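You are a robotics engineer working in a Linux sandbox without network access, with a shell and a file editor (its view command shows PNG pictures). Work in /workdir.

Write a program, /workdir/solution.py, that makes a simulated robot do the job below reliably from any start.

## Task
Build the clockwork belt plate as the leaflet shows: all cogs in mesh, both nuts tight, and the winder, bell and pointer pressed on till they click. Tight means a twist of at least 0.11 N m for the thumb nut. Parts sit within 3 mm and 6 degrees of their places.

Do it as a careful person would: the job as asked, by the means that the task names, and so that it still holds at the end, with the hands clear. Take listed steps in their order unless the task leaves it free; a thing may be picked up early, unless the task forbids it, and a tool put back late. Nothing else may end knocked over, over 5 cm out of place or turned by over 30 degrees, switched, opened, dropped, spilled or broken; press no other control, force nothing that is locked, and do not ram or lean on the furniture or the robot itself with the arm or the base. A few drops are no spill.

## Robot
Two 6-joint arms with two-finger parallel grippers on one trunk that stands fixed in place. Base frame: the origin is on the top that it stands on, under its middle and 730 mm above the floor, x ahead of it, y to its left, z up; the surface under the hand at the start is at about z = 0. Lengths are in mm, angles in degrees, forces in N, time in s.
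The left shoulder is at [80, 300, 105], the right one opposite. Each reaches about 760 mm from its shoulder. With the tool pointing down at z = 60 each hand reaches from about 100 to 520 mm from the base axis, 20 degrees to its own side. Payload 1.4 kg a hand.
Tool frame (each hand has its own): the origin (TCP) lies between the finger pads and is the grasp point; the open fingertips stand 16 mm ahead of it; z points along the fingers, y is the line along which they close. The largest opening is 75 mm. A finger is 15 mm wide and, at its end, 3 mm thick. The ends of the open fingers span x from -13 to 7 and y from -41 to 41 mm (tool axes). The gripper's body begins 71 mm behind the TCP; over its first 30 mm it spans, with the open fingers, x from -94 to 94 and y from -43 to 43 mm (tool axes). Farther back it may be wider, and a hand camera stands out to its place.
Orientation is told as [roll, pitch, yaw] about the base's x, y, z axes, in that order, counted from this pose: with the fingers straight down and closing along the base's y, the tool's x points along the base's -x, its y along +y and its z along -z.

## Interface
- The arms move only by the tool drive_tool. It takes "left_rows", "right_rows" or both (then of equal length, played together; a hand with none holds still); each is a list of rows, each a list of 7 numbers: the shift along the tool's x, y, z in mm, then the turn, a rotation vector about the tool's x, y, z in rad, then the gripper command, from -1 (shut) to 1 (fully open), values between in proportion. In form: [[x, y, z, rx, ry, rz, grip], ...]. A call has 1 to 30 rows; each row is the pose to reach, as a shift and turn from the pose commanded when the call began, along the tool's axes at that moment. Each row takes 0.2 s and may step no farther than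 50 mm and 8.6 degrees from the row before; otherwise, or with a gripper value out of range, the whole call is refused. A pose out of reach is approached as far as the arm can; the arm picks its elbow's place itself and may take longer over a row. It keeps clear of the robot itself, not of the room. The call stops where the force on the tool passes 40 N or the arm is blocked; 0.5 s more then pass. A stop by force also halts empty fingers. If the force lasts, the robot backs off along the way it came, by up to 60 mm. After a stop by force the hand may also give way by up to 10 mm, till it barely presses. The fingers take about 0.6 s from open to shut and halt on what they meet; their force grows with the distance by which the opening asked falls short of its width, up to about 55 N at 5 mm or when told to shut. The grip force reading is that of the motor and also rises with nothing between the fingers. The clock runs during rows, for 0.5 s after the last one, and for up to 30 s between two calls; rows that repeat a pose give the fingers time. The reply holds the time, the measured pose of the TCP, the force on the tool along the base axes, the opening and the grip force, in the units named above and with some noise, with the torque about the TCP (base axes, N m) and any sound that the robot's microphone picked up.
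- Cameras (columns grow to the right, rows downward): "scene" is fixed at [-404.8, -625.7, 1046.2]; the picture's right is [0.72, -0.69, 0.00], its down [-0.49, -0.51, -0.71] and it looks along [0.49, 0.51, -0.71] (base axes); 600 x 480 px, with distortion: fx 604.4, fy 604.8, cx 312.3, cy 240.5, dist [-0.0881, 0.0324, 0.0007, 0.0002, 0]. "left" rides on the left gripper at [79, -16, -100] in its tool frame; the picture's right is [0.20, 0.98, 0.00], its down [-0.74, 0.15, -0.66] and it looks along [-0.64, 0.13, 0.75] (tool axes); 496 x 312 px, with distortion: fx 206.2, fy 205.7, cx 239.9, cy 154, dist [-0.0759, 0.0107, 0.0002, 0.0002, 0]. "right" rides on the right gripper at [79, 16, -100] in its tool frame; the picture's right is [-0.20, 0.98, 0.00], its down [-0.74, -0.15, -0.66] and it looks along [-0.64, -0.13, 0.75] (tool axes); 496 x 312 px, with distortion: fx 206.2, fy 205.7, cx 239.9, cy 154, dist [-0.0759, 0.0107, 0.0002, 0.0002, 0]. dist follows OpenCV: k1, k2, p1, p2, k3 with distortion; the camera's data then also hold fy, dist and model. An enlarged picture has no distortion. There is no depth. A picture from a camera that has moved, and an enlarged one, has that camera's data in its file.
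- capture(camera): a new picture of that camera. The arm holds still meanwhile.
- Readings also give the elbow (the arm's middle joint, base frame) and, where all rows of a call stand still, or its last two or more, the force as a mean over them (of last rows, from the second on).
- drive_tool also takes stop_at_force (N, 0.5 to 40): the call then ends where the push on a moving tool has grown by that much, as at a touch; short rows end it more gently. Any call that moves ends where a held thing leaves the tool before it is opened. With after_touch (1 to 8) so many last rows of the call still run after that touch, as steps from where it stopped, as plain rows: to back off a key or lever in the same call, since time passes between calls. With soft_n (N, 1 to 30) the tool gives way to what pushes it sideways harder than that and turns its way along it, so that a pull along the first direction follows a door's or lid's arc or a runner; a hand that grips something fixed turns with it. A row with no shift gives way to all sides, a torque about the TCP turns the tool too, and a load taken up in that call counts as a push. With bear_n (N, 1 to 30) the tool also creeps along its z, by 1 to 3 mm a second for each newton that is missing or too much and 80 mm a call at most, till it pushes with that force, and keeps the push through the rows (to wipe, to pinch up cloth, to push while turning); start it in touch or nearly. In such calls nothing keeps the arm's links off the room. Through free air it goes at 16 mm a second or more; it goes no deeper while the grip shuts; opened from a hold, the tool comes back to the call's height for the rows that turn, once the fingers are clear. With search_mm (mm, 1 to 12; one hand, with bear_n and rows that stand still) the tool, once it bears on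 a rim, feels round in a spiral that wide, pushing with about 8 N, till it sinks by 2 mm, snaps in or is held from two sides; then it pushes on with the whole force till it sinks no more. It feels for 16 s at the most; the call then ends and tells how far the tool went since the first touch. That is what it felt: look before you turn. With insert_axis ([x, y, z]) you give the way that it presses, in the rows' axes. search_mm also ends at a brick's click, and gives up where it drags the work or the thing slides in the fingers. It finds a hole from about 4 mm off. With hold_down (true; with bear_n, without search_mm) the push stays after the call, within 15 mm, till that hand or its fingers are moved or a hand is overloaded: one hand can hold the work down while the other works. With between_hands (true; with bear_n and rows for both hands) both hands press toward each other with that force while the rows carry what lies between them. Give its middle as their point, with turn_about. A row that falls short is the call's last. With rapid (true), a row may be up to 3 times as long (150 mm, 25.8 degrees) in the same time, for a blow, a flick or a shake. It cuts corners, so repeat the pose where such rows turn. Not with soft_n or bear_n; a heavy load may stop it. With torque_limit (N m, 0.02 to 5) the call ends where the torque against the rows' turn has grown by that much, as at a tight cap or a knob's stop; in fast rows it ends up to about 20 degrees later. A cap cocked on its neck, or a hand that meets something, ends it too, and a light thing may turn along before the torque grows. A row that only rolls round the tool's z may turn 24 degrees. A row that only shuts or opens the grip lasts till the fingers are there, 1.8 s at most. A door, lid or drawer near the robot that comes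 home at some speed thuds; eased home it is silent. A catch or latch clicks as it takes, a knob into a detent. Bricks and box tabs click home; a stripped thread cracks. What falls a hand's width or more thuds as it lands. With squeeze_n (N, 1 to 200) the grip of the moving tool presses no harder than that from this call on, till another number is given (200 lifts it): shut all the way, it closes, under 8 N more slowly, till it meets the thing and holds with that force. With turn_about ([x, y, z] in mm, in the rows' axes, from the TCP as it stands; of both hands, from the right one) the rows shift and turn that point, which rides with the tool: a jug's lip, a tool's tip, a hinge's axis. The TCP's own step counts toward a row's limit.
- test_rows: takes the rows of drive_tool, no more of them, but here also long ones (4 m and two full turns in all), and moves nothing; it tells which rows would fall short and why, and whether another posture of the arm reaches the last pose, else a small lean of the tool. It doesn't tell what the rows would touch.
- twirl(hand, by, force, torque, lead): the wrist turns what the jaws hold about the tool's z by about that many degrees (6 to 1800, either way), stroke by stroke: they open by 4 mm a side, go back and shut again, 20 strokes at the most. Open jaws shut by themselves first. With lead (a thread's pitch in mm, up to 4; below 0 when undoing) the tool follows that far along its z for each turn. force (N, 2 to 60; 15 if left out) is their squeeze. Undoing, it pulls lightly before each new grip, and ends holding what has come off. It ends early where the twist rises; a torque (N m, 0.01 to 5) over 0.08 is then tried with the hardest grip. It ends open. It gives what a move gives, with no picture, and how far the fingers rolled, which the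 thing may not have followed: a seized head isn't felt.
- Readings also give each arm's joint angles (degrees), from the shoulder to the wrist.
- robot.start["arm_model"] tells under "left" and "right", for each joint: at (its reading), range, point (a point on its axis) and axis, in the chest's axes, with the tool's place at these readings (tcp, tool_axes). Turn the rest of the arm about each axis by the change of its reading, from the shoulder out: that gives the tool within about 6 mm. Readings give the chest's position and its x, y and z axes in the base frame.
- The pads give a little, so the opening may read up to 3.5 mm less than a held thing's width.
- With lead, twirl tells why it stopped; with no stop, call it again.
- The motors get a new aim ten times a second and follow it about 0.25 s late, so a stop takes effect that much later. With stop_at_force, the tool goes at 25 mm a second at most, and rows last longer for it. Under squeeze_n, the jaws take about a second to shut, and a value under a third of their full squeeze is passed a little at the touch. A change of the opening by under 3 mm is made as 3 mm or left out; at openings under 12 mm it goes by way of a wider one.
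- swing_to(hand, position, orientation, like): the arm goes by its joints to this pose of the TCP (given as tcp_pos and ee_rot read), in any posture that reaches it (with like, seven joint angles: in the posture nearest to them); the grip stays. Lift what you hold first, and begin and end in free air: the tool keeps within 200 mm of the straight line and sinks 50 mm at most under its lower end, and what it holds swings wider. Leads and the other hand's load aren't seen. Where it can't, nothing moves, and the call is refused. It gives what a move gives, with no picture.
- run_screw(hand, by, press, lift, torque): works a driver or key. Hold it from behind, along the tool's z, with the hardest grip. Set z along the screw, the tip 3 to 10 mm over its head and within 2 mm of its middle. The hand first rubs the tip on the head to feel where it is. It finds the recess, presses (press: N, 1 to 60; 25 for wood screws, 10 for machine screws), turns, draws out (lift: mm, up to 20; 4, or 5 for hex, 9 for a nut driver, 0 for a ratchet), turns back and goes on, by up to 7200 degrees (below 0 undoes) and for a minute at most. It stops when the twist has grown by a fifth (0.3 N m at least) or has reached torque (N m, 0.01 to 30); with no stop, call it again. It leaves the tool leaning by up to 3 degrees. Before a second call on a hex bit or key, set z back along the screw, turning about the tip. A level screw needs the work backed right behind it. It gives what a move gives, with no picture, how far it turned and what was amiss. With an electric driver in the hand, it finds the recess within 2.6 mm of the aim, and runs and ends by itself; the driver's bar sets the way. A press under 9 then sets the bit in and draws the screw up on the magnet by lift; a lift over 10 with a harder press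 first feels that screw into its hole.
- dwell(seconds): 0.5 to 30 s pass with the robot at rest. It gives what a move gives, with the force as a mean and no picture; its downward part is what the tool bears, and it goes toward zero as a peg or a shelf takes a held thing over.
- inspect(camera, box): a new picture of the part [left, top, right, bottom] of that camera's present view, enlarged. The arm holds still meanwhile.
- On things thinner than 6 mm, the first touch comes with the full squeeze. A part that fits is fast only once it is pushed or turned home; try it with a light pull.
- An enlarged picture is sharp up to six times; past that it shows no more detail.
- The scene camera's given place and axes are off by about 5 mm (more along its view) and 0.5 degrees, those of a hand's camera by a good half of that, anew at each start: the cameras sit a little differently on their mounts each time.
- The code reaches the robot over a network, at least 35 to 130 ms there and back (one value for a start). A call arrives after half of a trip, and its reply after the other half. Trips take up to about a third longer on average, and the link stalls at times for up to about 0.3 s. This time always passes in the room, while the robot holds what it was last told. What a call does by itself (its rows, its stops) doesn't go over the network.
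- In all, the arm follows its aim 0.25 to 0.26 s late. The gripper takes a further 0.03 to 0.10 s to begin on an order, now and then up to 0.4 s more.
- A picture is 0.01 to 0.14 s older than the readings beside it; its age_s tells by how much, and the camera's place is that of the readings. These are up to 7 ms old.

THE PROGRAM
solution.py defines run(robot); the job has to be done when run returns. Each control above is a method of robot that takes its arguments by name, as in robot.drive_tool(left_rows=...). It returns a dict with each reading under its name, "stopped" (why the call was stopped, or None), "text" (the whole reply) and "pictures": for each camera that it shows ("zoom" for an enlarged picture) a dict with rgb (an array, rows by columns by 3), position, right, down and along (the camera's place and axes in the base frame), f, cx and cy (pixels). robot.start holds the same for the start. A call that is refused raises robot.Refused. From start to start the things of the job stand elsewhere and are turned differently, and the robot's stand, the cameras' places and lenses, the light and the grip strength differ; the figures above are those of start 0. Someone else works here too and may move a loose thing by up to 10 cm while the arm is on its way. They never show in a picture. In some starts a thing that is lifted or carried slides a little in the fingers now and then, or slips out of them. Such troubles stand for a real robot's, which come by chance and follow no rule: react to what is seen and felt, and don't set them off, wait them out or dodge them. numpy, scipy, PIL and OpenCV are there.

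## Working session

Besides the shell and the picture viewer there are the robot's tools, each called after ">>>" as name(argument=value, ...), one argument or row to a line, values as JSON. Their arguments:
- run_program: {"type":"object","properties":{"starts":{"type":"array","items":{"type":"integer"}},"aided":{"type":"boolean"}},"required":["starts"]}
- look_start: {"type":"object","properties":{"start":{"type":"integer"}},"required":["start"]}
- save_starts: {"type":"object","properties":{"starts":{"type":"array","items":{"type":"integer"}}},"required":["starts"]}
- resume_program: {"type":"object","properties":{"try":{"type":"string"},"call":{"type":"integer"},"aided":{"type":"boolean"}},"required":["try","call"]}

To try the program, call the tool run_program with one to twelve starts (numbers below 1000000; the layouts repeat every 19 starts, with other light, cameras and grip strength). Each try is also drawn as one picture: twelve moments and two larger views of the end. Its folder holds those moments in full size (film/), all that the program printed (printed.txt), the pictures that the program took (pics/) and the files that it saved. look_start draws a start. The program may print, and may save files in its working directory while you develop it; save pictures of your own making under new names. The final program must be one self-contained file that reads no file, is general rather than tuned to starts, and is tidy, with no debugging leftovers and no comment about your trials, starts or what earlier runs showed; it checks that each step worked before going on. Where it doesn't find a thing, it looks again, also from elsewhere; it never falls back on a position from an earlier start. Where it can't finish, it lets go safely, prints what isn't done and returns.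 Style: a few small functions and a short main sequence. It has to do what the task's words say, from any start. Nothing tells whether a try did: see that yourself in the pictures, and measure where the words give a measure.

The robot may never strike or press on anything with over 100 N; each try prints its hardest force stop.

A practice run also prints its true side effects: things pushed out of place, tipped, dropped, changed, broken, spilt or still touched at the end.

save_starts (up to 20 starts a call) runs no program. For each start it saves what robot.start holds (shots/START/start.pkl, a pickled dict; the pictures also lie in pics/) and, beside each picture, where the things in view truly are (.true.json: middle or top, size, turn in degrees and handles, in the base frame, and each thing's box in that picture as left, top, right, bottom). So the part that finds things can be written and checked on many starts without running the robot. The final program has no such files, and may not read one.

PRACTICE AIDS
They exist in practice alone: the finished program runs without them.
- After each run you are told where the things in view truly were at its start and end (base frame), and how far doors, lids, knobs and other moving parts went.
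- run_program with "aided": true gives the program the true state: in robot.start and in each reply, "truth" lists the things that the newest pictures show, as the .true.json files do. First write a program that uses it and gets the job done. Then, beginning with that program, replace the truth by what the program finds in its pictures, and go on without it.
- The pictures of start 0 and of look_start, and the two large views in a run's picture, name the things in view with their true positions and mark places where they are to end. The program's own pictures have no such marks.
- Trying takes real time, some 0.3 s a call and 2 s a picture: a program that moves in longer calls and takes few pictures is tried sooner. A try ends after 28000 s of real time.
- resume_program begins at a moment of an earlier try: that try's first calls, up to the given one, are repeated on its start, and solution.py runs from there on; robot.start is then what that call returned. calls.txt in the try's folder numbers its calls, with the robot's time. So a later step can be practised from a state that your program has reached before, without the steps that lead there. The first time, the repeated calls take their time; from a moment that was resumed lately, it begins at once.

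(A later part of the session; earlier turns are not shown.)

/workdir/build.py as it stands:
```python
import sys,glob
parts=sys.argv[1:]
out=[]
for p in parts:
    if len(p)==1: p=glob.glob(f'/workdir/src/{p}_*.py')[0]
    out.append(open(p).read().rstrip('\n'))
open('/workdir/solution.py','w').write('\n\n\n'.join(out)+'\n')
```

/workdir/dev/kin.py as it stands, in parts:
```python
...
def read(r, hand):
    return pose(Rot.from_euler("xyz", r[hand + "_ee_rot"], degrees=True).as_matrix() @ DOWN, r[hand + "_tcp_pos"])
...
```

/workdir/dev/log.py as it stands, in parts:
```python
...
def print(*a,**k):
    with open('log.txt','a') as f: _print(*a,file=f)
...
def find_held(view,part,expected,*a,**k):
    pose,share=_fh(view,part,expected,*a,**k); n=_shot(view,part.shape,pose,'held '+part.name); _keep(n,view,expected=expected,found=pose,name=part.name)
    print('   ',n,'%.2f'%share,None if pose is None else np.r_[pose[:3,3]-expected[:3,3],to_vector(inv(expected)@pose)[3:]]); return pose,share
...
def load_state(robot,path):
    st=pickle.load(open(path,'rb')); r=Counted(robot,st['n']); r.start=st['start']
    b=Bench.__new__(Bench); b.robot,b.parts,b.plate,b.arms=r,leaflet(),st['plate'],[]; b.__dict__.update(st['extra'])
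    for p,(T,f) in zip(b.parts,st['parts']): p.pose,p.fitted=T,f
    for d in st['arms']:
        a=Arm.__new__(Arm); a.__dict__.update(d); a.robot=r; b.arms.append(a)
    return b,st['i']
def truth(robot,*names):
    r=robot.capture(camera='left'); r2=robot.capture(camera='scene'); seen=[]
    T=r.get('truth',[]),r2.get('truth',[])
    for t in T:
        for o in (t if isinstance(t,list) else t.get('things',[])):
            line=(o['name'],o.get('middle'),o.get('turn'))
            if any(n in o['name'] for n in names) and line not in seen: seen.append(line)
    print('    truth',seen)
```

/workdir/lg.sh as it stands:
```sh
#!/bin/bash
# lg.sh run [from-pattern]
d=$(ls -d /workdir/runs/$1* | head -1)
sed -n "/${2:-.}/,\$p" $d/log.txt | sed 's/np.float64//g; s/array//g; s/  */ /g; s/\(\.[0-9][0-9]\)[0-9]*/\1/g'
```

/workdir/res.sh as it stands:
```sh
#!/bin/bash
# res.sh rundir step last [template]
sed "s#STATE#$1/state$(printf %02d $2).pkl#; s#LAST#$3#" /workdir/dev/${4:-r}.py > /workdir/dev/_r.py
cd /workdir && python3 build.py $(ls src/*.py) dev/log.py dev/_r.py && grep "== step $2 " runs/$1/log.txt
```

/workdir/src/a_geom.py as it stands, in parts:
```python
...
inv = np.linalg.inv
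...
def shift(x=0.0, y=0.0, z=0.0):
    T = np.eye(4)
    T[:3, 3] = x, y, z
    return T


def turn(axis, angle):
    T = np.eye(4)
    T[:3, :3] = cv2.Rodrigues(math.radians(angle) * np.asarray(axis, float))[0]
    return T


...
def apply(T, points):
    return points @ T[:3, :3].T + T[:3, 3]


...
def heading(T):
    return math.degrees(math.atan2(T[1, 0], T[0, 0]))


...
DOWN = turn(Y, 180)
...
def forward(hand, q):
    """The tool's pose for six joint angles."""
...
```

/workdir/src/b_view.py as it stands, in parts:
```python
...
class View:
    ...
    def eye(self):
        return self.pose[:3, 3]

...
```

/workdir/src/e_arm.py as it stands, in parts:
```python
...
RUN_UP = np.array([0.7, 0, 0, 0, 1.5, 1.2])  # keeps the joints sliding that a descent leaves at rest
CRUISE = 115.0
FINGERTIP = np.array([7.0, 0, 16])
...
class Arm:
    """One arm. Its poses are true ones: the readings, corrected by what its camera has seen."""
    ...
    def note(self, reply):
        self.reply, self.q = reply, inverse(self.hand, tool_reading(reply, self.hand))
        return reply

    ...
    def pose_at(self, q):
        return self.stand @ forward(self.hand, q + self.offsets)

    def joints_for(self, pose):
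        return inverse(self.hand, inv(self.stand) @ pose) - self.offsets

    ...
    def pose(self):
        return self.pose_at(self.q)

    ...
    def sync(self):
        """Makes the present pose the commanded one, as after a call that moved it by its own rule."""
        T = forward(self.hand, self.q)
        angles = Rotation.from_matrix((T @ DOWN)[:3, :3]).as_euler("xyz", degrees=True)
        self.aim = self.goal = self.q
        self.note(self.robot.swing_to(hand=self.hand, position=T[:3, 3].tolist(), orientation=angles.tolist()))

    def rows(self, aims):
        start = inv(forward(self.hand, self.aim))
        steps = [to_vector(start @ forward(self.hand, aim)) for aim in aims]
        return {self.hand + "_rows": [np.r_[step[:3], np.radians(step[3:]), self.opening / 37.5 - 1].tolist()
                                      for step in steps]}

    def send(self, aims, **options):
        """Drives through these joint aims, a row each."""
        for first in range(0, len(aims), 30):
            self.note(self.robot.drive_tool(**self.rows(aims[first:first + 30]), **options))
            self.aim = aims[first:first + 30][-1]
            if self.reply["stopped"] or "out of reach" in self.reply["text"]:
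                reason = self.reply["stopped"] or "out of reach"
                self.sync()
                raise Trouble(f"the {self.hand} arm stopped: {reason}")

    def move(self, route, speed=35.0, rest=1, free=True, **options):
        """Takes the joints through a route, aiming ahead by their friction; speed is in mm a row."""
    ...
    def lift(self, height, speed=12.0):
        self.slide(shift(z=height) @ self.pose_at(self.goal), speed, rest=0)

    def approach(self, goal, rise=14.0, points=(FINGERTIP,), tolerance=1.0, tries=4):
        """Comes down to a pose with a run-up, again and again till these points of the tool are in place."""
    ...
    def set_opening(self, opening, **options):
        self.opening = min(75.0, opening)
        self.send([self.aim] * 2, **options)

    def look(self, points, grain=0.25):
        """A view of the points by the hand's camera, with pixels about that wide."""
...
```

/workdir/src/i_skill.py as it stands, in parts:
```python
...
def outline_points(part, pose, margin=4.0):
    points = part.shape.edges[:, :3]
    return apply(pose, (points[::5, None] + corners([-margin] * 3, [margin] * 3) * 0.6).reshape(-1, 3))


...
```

```bash
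cd /workdir && sed -i "s/line=(o\['name'\],o.get('middle'),o.get('turn'))/line=(o['name'],o.get('centre'),o.get('yaw'),o.get('tilt'))/" dev/log.py && ./res.sh 016_start9 20 11 x2
```

```text
== step 20 : call 137, 350 s
```

>>> resume_program(
  try="016_start9",
  call=137,
  aided=true,
)

```text
start 9: the program ran to its end; ended at 394 s after 100 calls; force stops 0; side effects: cw nut0 is still touched; picture: runs/017_start9/film.png
truly, at the start (base frame, mm): belt plate middle [317.0, 150.0, 36.0], turned -90.0 degrees; large gold cog middle [345.0, -25.0, 18.0], turned 36.0 degrees; copper double cog middle [233.0, -39.0, 22.0], turned 47.0 degrees; middle silver cog middle [256.0, 341.0, 17.0], turned -35.0 degrees; gold double cog middle [345.0, 315.0, 22.0], turned 92.0 degrees; single copper cog middle [292.0, 454.0, 18.0], turned 45.0 degrees; small silver cog middle [375.0, -157.0, 18.0], turned 167.0 degrees; cream collar middle [424.0, 297.0, 14.0], turned -90.0 degrees; bridge bar middle [455.0, 150.0, 22.0], turned -90.0 degrees; black pillar middle [512.0, 399.0, 23.0], turned 172.0 degrees; black pillar middle [434.0, 40.0, 23.0], turned 2.0 degrees; thumb nut middle [502.0, 274.0, 16.0], turned 45.0 degrees; thumb nut middle [237.0, -155.0, 16.0], turned -1.0 degrees; butterfly winder middle [474.0, -101.0, 14.0], turned -143.0 degrees; silver bell middle [365.0, 474.0, 18.0], turned 1.0 degrees; red pointer middle [495.0, 72.0, 16.0], turned 103.0 degrees
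truly, at the end (base frame, mm): belt plate middle [319.0, 152.0, 36.0], turned -92.0 degrees; large gold cog middle [345.0, -25.0, 18.0], turned 36.0 degrees; copper double cog middle [233.0, -39.0, 22.0], turned 47.0 degrees; middle silver cog middle [256.0, 341.0, 17.0], turned -35.0 degrees; gold double cog middle [345.0, 315.0, 22.0], turned 92.0 degrees; single copper cog middle [292.0, 454.0, 18.0], turned 45.0 degrees; small silver cog middle [375.0, -157.0, 18.0], turned 167.0 degrees; cream collar middle [424.0, 297.0, 14.0], turned -90.0 degrees; bridge bar middle [352.0, 161.0, 49.0], turned -92.0 degrees; black pillar middle [354.0, 237.0, 33.0], turned 143.0 degrees; black pillar middle [350.0, 85.0, 33.0], turned 0.0 degrees; thumb nut middle [350.0, 85.0, 62.0], turned 102.0 degrees; thumb nut middle [237.0, -155.0, 16.0], turned -2.0 degrees; butterfly winder middle [474.0, -101.0, 14.0], turned -143.0 degrees; silver bell middle [365.0, 474.0, 18.0], turned 1.0 degrees; red pointer middle [495.0, 72.0, 16.0], turned 103.0 degrees
```

```bash
cd /workdir && ./lg.sh 017 | sed "s/('thumb nut', \[23[^)]*)//"
```

```text
 truth [('belt plate', [317.0, 150.0, 36.0], -90.0, 0), ('thumb nut', [350.0, 84.0, 65.0], 1.0, 0), ]
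0 40 lag [ 0.55 -0.93 0.95 -0.68 0.88 -0.79] off [1.4 0.25 0.32] [2.0, -1.4, 2.3] [-0.16, 0.11, 0.04]
0 80 lag [ 0.53 -1.15 1.14 -0.76 -0.64 -0.91] off [ 1.28 -0.4 -0.26] [1.4, -0.2, 2.0] [-0.08, 0.05, 0.04]
 truth [('belt plate', [317.0, 150.0, 36.0], -90.0, 0), ('thumb nut', [350.0, 84.0, 64.0], -76.0, 0), ]
 v001_held_thumb_nut 0.64 [-1. -0.3 1.04 -0.21 0.04 -0. ]
regrip [ 1.52 0.33 19.71] [31.12 21.44 88.73 66.03 88.45 65.07]
after [-0.05 0.2 -0.29] 22.7
1 40 lag [ 0.47 1.01 -0.53 0.19 0.75 -0.72] off [-0.16 0.51 0.45] [-2.0, 1.4, -0.3] [-0.26, 0.0, 0.01]
1 80 lag [ 0.45 -1.03 1.33 0.21 0.79 -0.58] off [0.07 0.24 1.59] [3.6, -2.3, 3.2] [-0.08, 0.27, 0.05]
1 120 lag [ 0.42 -0.65 0.88 -0.78 0.69 -0.82] off [ 0.68 -0.07 1.75] [2.4, -2.2, 3.4] [0.0, 0.43, 0.03]
1 160 lag [ 0.44 -0.67 0.86 -0.74 -0.71 -0.92] off [ 0.14 -0.6 1.25] [0.5, -1.1, 2.1] [-0.06, -0.09, 0.08]
 truth [('belt plate', [317.0, 150.0, 36.0], -90.0, 0), ('thumb nut', [350.0, 84.0, 64.0], 124.0, 0), , ('thumb nut', [350.0, 84.0, 64.0], 123.0, 0)]
 v002_held_thumb_nut 0.68 [ 0.03 1.38 -1.27 -0.22 0.18 0. ]
regrip [ 0.64 -0.07 19.86] [31.11 21.34 88.91 66.05 88.47 64.75]
after [ 0.58 -0.26 -1.05] 21.8
2 40 lag [ 0.41 1.26 -0.85 0.55 0.81 -0.69] off [-0.47 -0.22 0.46] [-2.3, 2.3, -0.3] [-0.05, -0.02, 0.04]
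2 80 lag [ 0.39 -0.86 1.06 0.51 0.9 -0.96] off [-0.71 -0.72 1.9 ] [2.0, -1.5, 1.4] [-0.14, 0.08, 0.02]
 ! 169 drive_tool stopped in row 9 (left hand): the torque grew by the amount asked; the commanded pose is now the measured one ['stopped in row 9 (left hand): the torque grew by the amount asked; the commanded pose is now the measured one']
the left arm stopped: stopped in row 9 (left hand): the torque grew by the amount asked; the commanded pose is now the measured one
 truth [('belt plate', [317.0, 151.0, 36.0], -90.0, 0), ('thumb nut', [349.0, 84.0, 64.0], 19.0, 0), ]
 v003_held_thumb_nut 0.65 [-0.22 1.15 -0.93 -0.24 0.16 -0. ]
regrip [ 0.84 -0.39 19.53] [30.53 18.65 92.69 64.86 88.59 79.6 ]
after [ 0.56 -0.28 -0.14] 22.6
3 40 lag [ 0.4 1.15 -0.69 0.45 0.83 -0.93] off [-0.09 -0.33 0.48] [-1.6, 0.7, 0.3] [-0.05, 0.08, 0.07]
3 80 lag [ 0.33 1.3 -0.8 0.5 0.95 -0.91] off [-0.69 -0.7 0.79] [-2.2, 0.8, -0.6] [-0.02, 0.15, 0.02]
3 120 lag [ 0.22 -1.02 1.19 -1.06 0.91 -1.13] off [-0.48 -1.48 1.89] [0.9, -0.6, 0.0] [-0.26, 0.03, 0.02]
3 160 lag [ 0.32 -0.89 1.05 -1.04 -0.38 -1.31] off [-1.53 -1.48 1.67] [0.7, -0.7, 1.9] [-0.16, -0.11, 0.05]
 truth [('belt plate', [317.0, 151.0, 36.0], -90.0, 0), ('thumb nut', [350.0, 85.0, 63.0], -140.0, 0), ]
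 v004_held_thumb_nut 0.58 [ 0.76 1.52 -1.64 -0.27 0.19 -0. ]
regrip [ 1.27 0.26 20.15] [30.48 18.84 92.34 65.04 88.47 79.35]
after [ 0.13 0.04 -0.1 ] 22.6
4 40 lag [ 0.45 1.23 -0.85 0.54 0.8 -1.16] off [-0. 0. 0.27] [-0.6, 1.0, 1.4] [0.04, 0.24, 0.02]
4 80 lag [ 0.44 1.09 -0.55 0.28 0.92 -0.88] off [-0.22 -0.21 0.65] [-4.0, 1.6, -0.1] [-0.2, -0.1, 0.07]
4 120 lag [ 0.37 -1.04 1.09 -0.93 0.91 -0.96] off [ 0.41 -1.34 1.89] [0.6, -1.3, 2.9] [-0.22, 0.1, 0.04]
4 160 lag [ 0.34 -0.94 0.94 -0.82 0.85 -1.25] off [ 0.25 -1. 1.87] [1.6, -1.2, 2.2] [-0.16, 0.05, 0.05]
 truth [('belt plate', [317.0, 151.0, 36.0], -90.0, 0), ('thumb nut', [350.0, 84.0, 62.0], 60.0, 0), ]
 v005_held_thumb_nut 0.62 [-0.87 0.24 -2.01 -0.26 0.21 0. ]
regrip [ 0.76 0.13 18.63] [30.82 18.96 92.55 64.78 88.68 79.28]
after [-0.01 0.44 -2.21] 22.2
5 40 lag [ 0.53 1.47 -1.11 0.77 0.79 -0.91] off [0.16 0.59 0.47] [-1.0, 1.3, 0.5] [0.13, 0.17, 0.07]
5 80 lag [ 0.49 1.52 -1.12 0.79 0.74 -0.96] off [0.24 0.61 0.65] [-2.3, 2.7, -1.0] [-0.21, 0.06, 0.04]
5 120 lag [ 0.45 -0.69 0.63 -0.52 0.8 -0.73] off [1.25 0. 1.75] [2.3, -2.4, 2.2] [-0.1, 0.23, 0.01]
5 160 lag [ 0.61 -0.82 0.86 -0.76 -0.52 -0.85] off [ 0.66 -0.42 1.63] [1.3, -1.1, 1.3] [0.02, 0.02, 0.08]
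 truth [('belt plate', [318.0, 151.0, 36.0], -91.0, 0), ('thumb nut', [350.0, 85.0, 62.0], -98.0, 0), ]
 v006_held_thumb_nut 0.62 [ 0.13 0.88 -0.13 -0.26 0.2 0. ]
regrip [ 0.85 0.32 18.75] [30.53 18.8 92.91 64.3 88.51 79.01]
after [ 0.24 0.46 -0.31] 22.7
6 40 lag [ 0.39 1.2 -0.68 0.42 0.73 -1.21] off [ 0.27 -0.06 0.75] [-2.0, 1.6, -0.4] [0.05, 0.2, 0.04]
6 80 lag [ 0.36 1.51 -0.99 0.79 0.85 -1.06] off [ 0.3 -0.37 1.07] [-1.2, 0.2, 0.0] [0.15, 0.24, 0.04]
6 120 lag [ 0.33 -1.13 1.31 -0.92 -0.48 -1.01] off [ 0.34 -2.36 2.26] [3.0, -1.3, 2.5] [0.02, 0.12, 0.04]
6 160 lag [ 0.38 -1.12 1.22 -0.97 -0.33 -1.23] off [-0.5 -1.94 1.72] [1.5, -1.4, 1.5] [-0.07, 0.03, 0.04]
 truth [('belt plate', [319.0, 152.0, 36.0], -92.0, 0), ('thumb nut', [350.0, 85.0, 62.0], 102.0, 0), ]
 v007_held_thumb_nut 0.56 [ 0.05 1.08 -1.03 -0.22 0.13 0. ]
regrip [ 0.67 -0.57 19.47] [30.59 18.92 92.51 64.98 88.51 79.37]
after [ 0.42 0.03 -0.2 ] 21.8
```

```bash
cd /workdir && python3 - <<'E'
s=open('src/e_arm.py').read()
s=s.replace('''        self.aim = self.goal = self.q
''','''        self.aim = self.goal = self.command = self.q
''')
s=s.replace('''        start = inv(forward(self.hand, self.aim))
''','''        start = inv(forward(self.hand, self.command))
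''')
s=s.replace('''    def send(self, aims, **options):
        """Drives through these joint aims, a row each."""
        for first in range(0, len(aims), 30):
            self.note(self.robot.drive_tool(**self.rows(aims[first:first + 30]), **options))
            self.aim = aims[first:first + 30][-1]
''','''    def strain(self, q, force):
        """How far the soft joints have to aim ahead for the fingertips to push with this force."""
        tips = [apply(self.pose_at(q + step), 8 * Z) for step in np.vstack([np.zeros(6), 0.01 * np.eye(6)])]
        return (np.array(tips[1:]) - tips[0]) @ force / 10 * math.degrees(1) ** 2 / STIFFNESS

    def send(self, aims, push=0.0, **options):
        """Drives through these joint aims, a row each, bearing down with a push."""
        self.aim, pushes = aims[-1], np.broadcast_to(push, len(aims))
        commands = [aim + self.strain(aim, -Z * push) if push else aim for aim, push in zip(aims, pushes)]
        for first in range(0, len(aims), 30):
            self.note(self.robot.drive_tool(**self.rows(commands[first:first + 30]), **options))
            self.command = commands[first:first + 30][-1]
''')
s=s.replace("CRUISE = 115.0","STIFFNESS = np.array([80, 80, 80, 10, 10, 10.0])  # of the joints, in N m a radian\nCRUISE = 115.0")
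open('src/e_arm.py','w').write(s)
s=open('dev/log.py').read()
s=s.replace("a.robot=r; b.arms.append(a)","a.robot=r; a.command=d.get('command',a.aim); b.arms.append(a)")
s+='''_SL=[]; _send=Arm.send
def _s2(self,aims,**k):
    try: _send(self,aims,**k)
    finally:
        _SL.append((self.hand,self.q,self.command,self.reply[self.hand+'_force'],self.reply[self.hand+'_torque'])); pickle.dump(_SL,open('sends.pkl','wb'))
Arm.send=_s2
'''
open('dev/log.py','w').write(s)
E
cat > dev/x2.py <<'E'
def run(robot):
    bench,first=load_state(robot,'/workdir/runs/STATE'); robot=bench.robot
    target,grip,hand=bench.x; arm=bench.arms[0]; part=bench.parts[11]
    for k in range(16):
        axis=(arm.pose@grip)[:3,3]; start=arm.pose; tight=False
        total=int((107+arm.q[5])//30)*30; 
        def goal(b): return arm.joints_for(shift(*axis)@shift(z=-b/360)@turn(Z,-b)@shift(*-axis)@start)
        step=total if k<9 else 10; a=0; push=0 if k<5 else 10
        while a+step<=total:
            a+=step
            arm.move([goal(b) for b in np.arange(a-step,a+1,5 if step<20 else 7.5)[1:]],free=False,rest=2,push=push)
            lag=(arm.aim-arm.q)
            if k<9 or a%60==0 or abs(lag[5])>1.6: print(k,a,'lag',lag,'off',(arm.pose@grip)[:3,3]-axis,arm.reply['left_force'],arm.reply['left_torque'])
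            if abs(lag[5])>1.8 and k>=9:
                tight=True; step=1.5 if abs(lag[5])<8 else 5; truth(robot,'plate','nut')
                arm.move([goal(a+1)],free=False,rest=2,push=push) if 0 else None
                break
        if tight:
            for j in range(14):
                a+=2 if j<8 else 5
                arm.move([goal(a)],free=False,rest=3,push=15)
                print('T',a,'lag',arm.aim-arm.q,'q6 %.1f'%arm.q[5],'off',(arm.pose@grip)[:3,3]-axis,arm.reply['left_force'],arm.reply['left_torque'])
                if j%2: truth(robot,'plate','nut')
            return
        truth(robot,'nut','plate')
        nut=shift(*(arm.pose@grip)[:3,3])
        arm.send([arm.aim]*2); arm.set_opening(36); arm.lift(14)
        here=arm.pose_at(arm.goal)
        arm.move([arm.joints_for(nut@turn(Z,b)@inv(nut)@here) for b in np.linspace(0,105-arm.q[5],8)[1:]])
        view=arm.look(outline_points(part,nut,8),.15); pose,share=find_held(view,part,nut,(3,3,3,.3,.3,1))
        if share>.5: nut=shift(*pose[:3,3])
        grasp=nut@shift(z=4+16)@turn(Z,heading(arm.pose@DOWN))@DOWN@shift(-1)
        arm.approach(grasp,12,tolerance=.8)
        grip=inv(arm.pose)@nut; arm.set_opening(0)
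E
./res.sh 016_start9 20 11 x2
```

```text
== step 20 : call 137, 350 s
```

>>> resume_program(
  try="016_start9",
  call=137,
  aided=true,
)

```text
start 9: the program ran to its end; ended at 575 s after 243 calls; force stops 0; side effects: cw nut0 is still touched; picture: runs/018_start9/film.png
truly, at the start (base frame, mm): belt plate middle [317.0, 150.0, 36.0], turned -90.0 degrees; large gold cog middle [345.0, -25.0, 18.0], turned 36.0 degrees; copper double cog middle [233.0, -39.0, 22.0], turned 47.0 degrees; middle silver cog middle [256.0, 341.0, 17.0], turned -35.0 degrees; gold double cog middle [345.0, 315.0, 22.0], turned 92.0 degrees; single copper cog middle [292.0, 454.0, 18.0], turned 45.0 degrees; small silver cog middle [375.0, -157.0, 18.0], turned 167.0 degrees; cream collar middle [424.0, 297.0, 14.0], turned -90.0 degrees; bridge bar middle [455.0, 150.0, 22.0], turned -90.0 degrees; black pillar middle [512.0, 399.0, 23.0], turned 172.0 degrees; black pillar middle [434.0, 40.0, 23.0], turned 2.0 degrees; thumb nut middle [502.0, 274.0, 16.0], turned 45.0 degrees; thumb nut middle [237.0, -155.0, 16.0], turned -1.0 degrees; butterfly winder middle [474.0, -101.0, 14.0], turned -143.0 degrees; silver bell middle [365.0, 474.0, 18.0], turned 1.0 degrees; red pointer middle [495.0, 72.0, 16.0], turned 103.0 degrees
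truly, at the end (base frame, mm): belt plate middle [338.0, 154.0, 36.0], turned -103.0 degrees; large gold cog middle [345.0, -25.0, 18.0], turned 36.0 degrees; copper double cog middle [233.0, -39.0, 22.0], turned 47.0 degrees; middle silver cog middle [256.0, 341.0, 17.0], turned -35.0 degrees; gold double cog middle [345.0, 315.0, 22.0], turned 92.0 degrees; single copper cog middle [292.0, 454.0, 18.0], turned 45.0 degrees; small silver cog middle [375.0, -157.0, 18.0], turned 167.0 degrees; bridge bar middle [372.0, 156.0, 49.0], turned -103.0 degrees; black pillar middle [355.0, 82.0, 33.0], turned -11.0 degrees; thumb nut middle [355.0, 82.0, 58.0], turned -65.0 degrees; thumb nut middle [237.0, -155.0, 16.0], turned -2.0 degrees; butterfly winder middle [474.0, -101.0, 14.0], turned -143.0 degrees; silver bell middle [365.0, 474.0, 18.0], turned 1.0 degrees; red pointer middle [495.0, 72.0, 16.0], turned 103.0 degrees; green project board middle [370.0, 150.0, 10.0], turned -90.0 degrees; clockwork leaflet middle [644.0, 162.0, 133.0], turned -91.0 degrees
```

```bash
cd /workdir && ./lg.sh 018 | sed "s/('thumb nut', \[23[^)]*)//; s/\.0,/,/g; s/'//g" | grep -v held_
```

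```text
0 90 lag [ 0.48 -1.06 0.77 -0.51 -0.7 -0.49] off [ 0.78 -0.46 -0.29] [3.4, -0.5, 2.3] [-0.01, 0.21, 0.04]
 truth [(belt plate, [317, 150, 36.0], -90, 0), (thumb nut, [350, 84, 64.0], -88, 0), ]
1 180 lag [ 0.42 -1.02 0.92 -0.46 0.9 -0.77] off [ 1.51 -1.82 1.95] [1.4, -1.9, 2.1] [-0.08, 0.35, 0.02]
 truth [(belt plate, [323, 151, 36.0], -94, 0), (thumb nut, [352, 83, 64.0], 92, 0), ]
2 180 lag [ 0.27 -0.64 0.6 -0.41 -0.13 -0.7 ] off [-1.28 -3.03 2.29] [2, -2, 2.0] [0.07, 0.28, 0.05]
 truth [(belt plate, [328, 152, 36.0], -97, 0), (thumb nut, [352, 82, 63.0], -89, 0), ]
3 180 lag [ 0.3 -1.03 1.21 -0.69 -0.08 -0.52] off [-0.36 -3.54 1.78] [2.6, -1.9, 2.5] [-0.02, 0.31, 0.02]
 truth [(belt plate, [331, 152, 36.0], -99, 0), (thumb nut, [353, 81, 63.0], 90, 0), ]
4 180 lag [ 0.23 -0.7 0.75 -0.4 -0.31 -0.63] off [-0.54 -2.56 1.82] [1.6, -1.6, 3.4] [0.15, 0.31, 0.03]
 truth [(belt plate, [335, 152, 36.0], -101, 0), (thumb nut, [354, 81, 62.0], -90, 0), ]
5 180 lag [ 0.29 -0.69 0.11 0.2 0.26 -0.83] off [-1.67 -3.64 -0.44] [1, -0.4, 9.1] [-0.11, -0.08, 0.03]
 truth [(belt plate, [335, 152, 36.0], -101, 0), (thumb nut, [355, 81, 62.0], 90, 0), ]
6 180 lag [ 0.14 -0.9 0.33 -0.36 0.28 -0.85] off [-3.31 -3.38 -0.11] [0.5, -0.1, 10.2] [-0.08, 0.01, 0.04]
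 truth [(belt plate, [335, 152, 36.0], -101, 0), (thumb nut, [354, 81, 61.0], -91, 0), ]
7 180 lag [ 0.21 -1.16 0.73 -0.44 1.56 -1.12] off [-1.82 -3.43 -0.06] [0, -1, 9.7] [-0.18, -0.1, 0.06]
 truth [(belt plate, [335, 152, 36.0], -101, 0), (thumb nut, [355, 81, 61.0], 88, 0), ]
8 180 lag [ 0.29 -0.64 0.07 0.1 1.46 -0.95] off [-1.79 -2.9 -0.05] [1.2, -0.4, 8.4] [-0.12, -0.05, 0.05]
 truth [(belt plate, [335, 152, 36.0], -101, 0), (thumb nut, [355, 81, 60.0], -93, 0), , (thumb nut, [355, 81, 60.0], -94, 0)]
9 60 lag [ 0.3 1. -1.09 1.26 0.75 -1.05] off [ 0.99 -1.57 -1.46] [-0.6, 0, 8.6] [0.14, 0.22, 0.07]
9 120 lag [ 0.17 -1.2 0.8 -0.4 1.14 -1.08] off [-0.22 -3.17 0.11] [1.9, -3, 10.2] [0.19, 0.21, 0.01]
9 180 lag [ 0.16 -0.63 0.1 -0.12 0.27 -0.86] off [-3.13 -3.48 -0.16] [1.4, -2.4, 9.9] [0.02, 0.04, 0.05]
 truth [(belt plate, [335, 152, 36.0], -101, 0), (thumb nut, [355, 81, 60.0], 84, 0), ]
10 60 lag [ 0.15 0.83 -0.78 0.96 0.62 -0.91] off [ 0.8 -1.71 -1.2 ] [-2.7, 0.1, 8.6] [-0.02, -0.08, 0.03]
10 120 lag [ 0.17 -0.88 0.31 0.06 0.03 -1.21] off [-1.27 -4.42 -0.13] [0.4, -1.4, 9.1] [-0.03, -0.15, 0.04]
10 180 lag [ 0.23 -0.84 0.26 -0.31 0.57 -1.11] off [-3.84 -3.74 -0.78] [1, -1.3, 9.5] [-0.07, -0.14, 0.03]
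 truth [(belt plate, [336, 152, 36.0], -101, 0), (thumb nut, [356, 81, 59.0], -101, 0), ]
11 60 lag [ 0.42 0.97 -1.04 1.17 0.81 -1.15] off [ 1.18 -1.17 -1.38] [-1.9, 1, 8.5] [0.1, 0.25, 0.05]
11 120 lag [ 0.27 -0.94 0.59 0.05 1.27 -0.92] off [ 0.66 -3.7 -0.05] [0.7, -1.4, 9.7] [-0.17, -0.11, 0.04]
11 180 lag [ 0.29 -0.65 0.13 0.19 0.36 -0.58] off [-1.81 -4.12 -0.83] [1.3, -2.3, 10.0] [0.01, 0.08, 0.07]
 truth [(belt plate, [335, 153, 36.0], -101, 0), (thumb nut, [355, 81, 59.0], 78, 0), ]
12 60 lag [ 0.28 1.03 -1.05 1. 0.64 -1.01] off [ 0.51 -0.6 -0.99] [-2.1, 0.9, 8.3] [0.01, 0.13, 0.06]
12 100 lag [ 0.28 0.93 -0.86 0.92 0.89 -1.65] off [ 0.03 -1.83 -0.91] [-2.5, 1.9, 8.7] [-0.17, -0.01, 0.19]
12 110 lag [ 0.3 -0.92 0.57 1.31 0.99 -2.15] off [-0.11 -2.34 0.26] [2.5, -1.4, 11.6] [0.07, 0.2, 0.24]
 truth [(belt plate, [335, 153, 36.0], -101, 0), (thumb nut, [355, 82, 58.0], -31, 0), ]
T 112 lag [ 0.35 -1.03 0.52 -0.17 1.12 -2.31] q6 -10.6 off [-0.2 -2.61 -0.72] [0.9, -2.2, 13.3] [0.08, 0.03, 0.23]
T 114 lag [ 0.37 -1.07 0.55 -0.2 1.16 -2.3 ] q6 -12.4 off [-0.25 -2.56 -0.8 ] [0.7, -1.5, 13.8] [0.03, -0.08, 0.27]
 truth [(belt plate, [335, 153, 36.0], -101, 0), (thumb nut, [355, 82, 58.0], -34, 0), ]
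T 116 lag [ 0.35 -0.76 0.14 0.18 1.18 -2.33] q6 -14.1 off [-0.41 -2.65 -0.79] [1.8, -2.4, 14.2] [0.15, 0.24, 0.3]
T 118 lag [ 0.38 -0.5 -0.14 0.39 1.18 -2.51] q6 -15.7 off [-0.6 -2.43 -0.45] [1.7, -2.7, 14.5] [0.07, 0.18, 0.32]
 truth [(belt plate, [335, 153, 36.0], -101, 0), (thumb nut, [355, 82, 58.0], -38, 0), ]
T 120 lag [ 0.45 -0.65 0.03 0.23 1.27 -2.94] q6 -17.1 off [-0.8 -2.39 -0.61] [-0.5, -1.5, 13.6] [-0.1, -0.09, 0.31]
T 122 lag [ 0.46 -0.81 0.26 0.04 1.28 -3.14] q6 -18.7 off [-0.85 -2.52 -0.57] [-0.3, 0.5, 13.3] [-0.08, -0.02, 0.34]
 truth [(belt plate, [336, 153, 36.0], -101, 0), (thumb nut, [355, 82, 58.0], -41, 0), ]
T 124 lag [ 0.44 -0.45 -0.22 0.49 1.25 -3.07] q6 -20.5 off [-0.9 -2.41 -0.58] [-1.4, -0.8, 12.5] [-0.05, -0.04, 0.42]
T 126 lag [ 0.47 -0.58 -0.1 0.39 1.26 -3.34] q6 -22.1 off [-0.96 -2.35 -0.85] [0.1, -1.5, 14.7] [-0.1, -0.01, 0.42]
 truth [(belt plate, [336, 153, 36.0], -101, 0), (thumb nut, [355, 82, 58.0], -45, 0), ]
T 131 lag [ 0.5 -0.64 0.01 0.32 1.35 -3.64] q6 -26.3 off [-1.22 -2.45 -0.78] [1.2, -2.1, 14.5] [-0.03, 0.07, 0.48]
T 136 lag [ 0.5 -0.84 0.31 0.14 1.4 -4.04] q6 -30.4 off [-1.27 -2.73 -0.8 ] [-1.6, -1.1, 11.7] [-0.06, -0.05, 0.5]
 truth [(belt plate, [336, 153, 36.0], -102, 0), (thumb nut, [355, 82, 58.0], -53, 0), ]
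T 141 lag [ 0.58 -0.81 0.29 0.22 1.56 -4.39] q6 -34.6 off [-1.44 -2.8 -0.81] [-0.7, -1.9, 14.4] [0, 0.04, 0.59]
T 146 lag [ 0.64 -0.69 0.09 0.46 1.66 -4.86] q6 -38.7 off [-1.69 -2.66 -1.05] [0.7, -1.9, 14.3] [-0.01, 0.05, 0.66]
 truth [(belt plate, [337, 153, 36.0], -102, 0), (thumb nut, [355, 82, 58.0], -60, 0), ]
T 151 lag [ 0.64 -0.78 0.21 0.37 1.78 -4.87] q6 -43.3 off [-1.88 -2.69 -1.14] [0.4, -1.3, 14.1] [-0.1, 0.08, 0.69]
T 156 lag [ 0.62 -0.62 -0.1 0.6 1.82 -4.32] q6 -48.4 off [-1.92 -2.33 -1.62] [-0.8, -0.5, 12.1] [-0.01, 0.01, 0.6]
 truth [(belt plate, [338, 154, 36.0], -103, 0), (thumb nut, [355, 82, 58.0], -65, 0), ]
```

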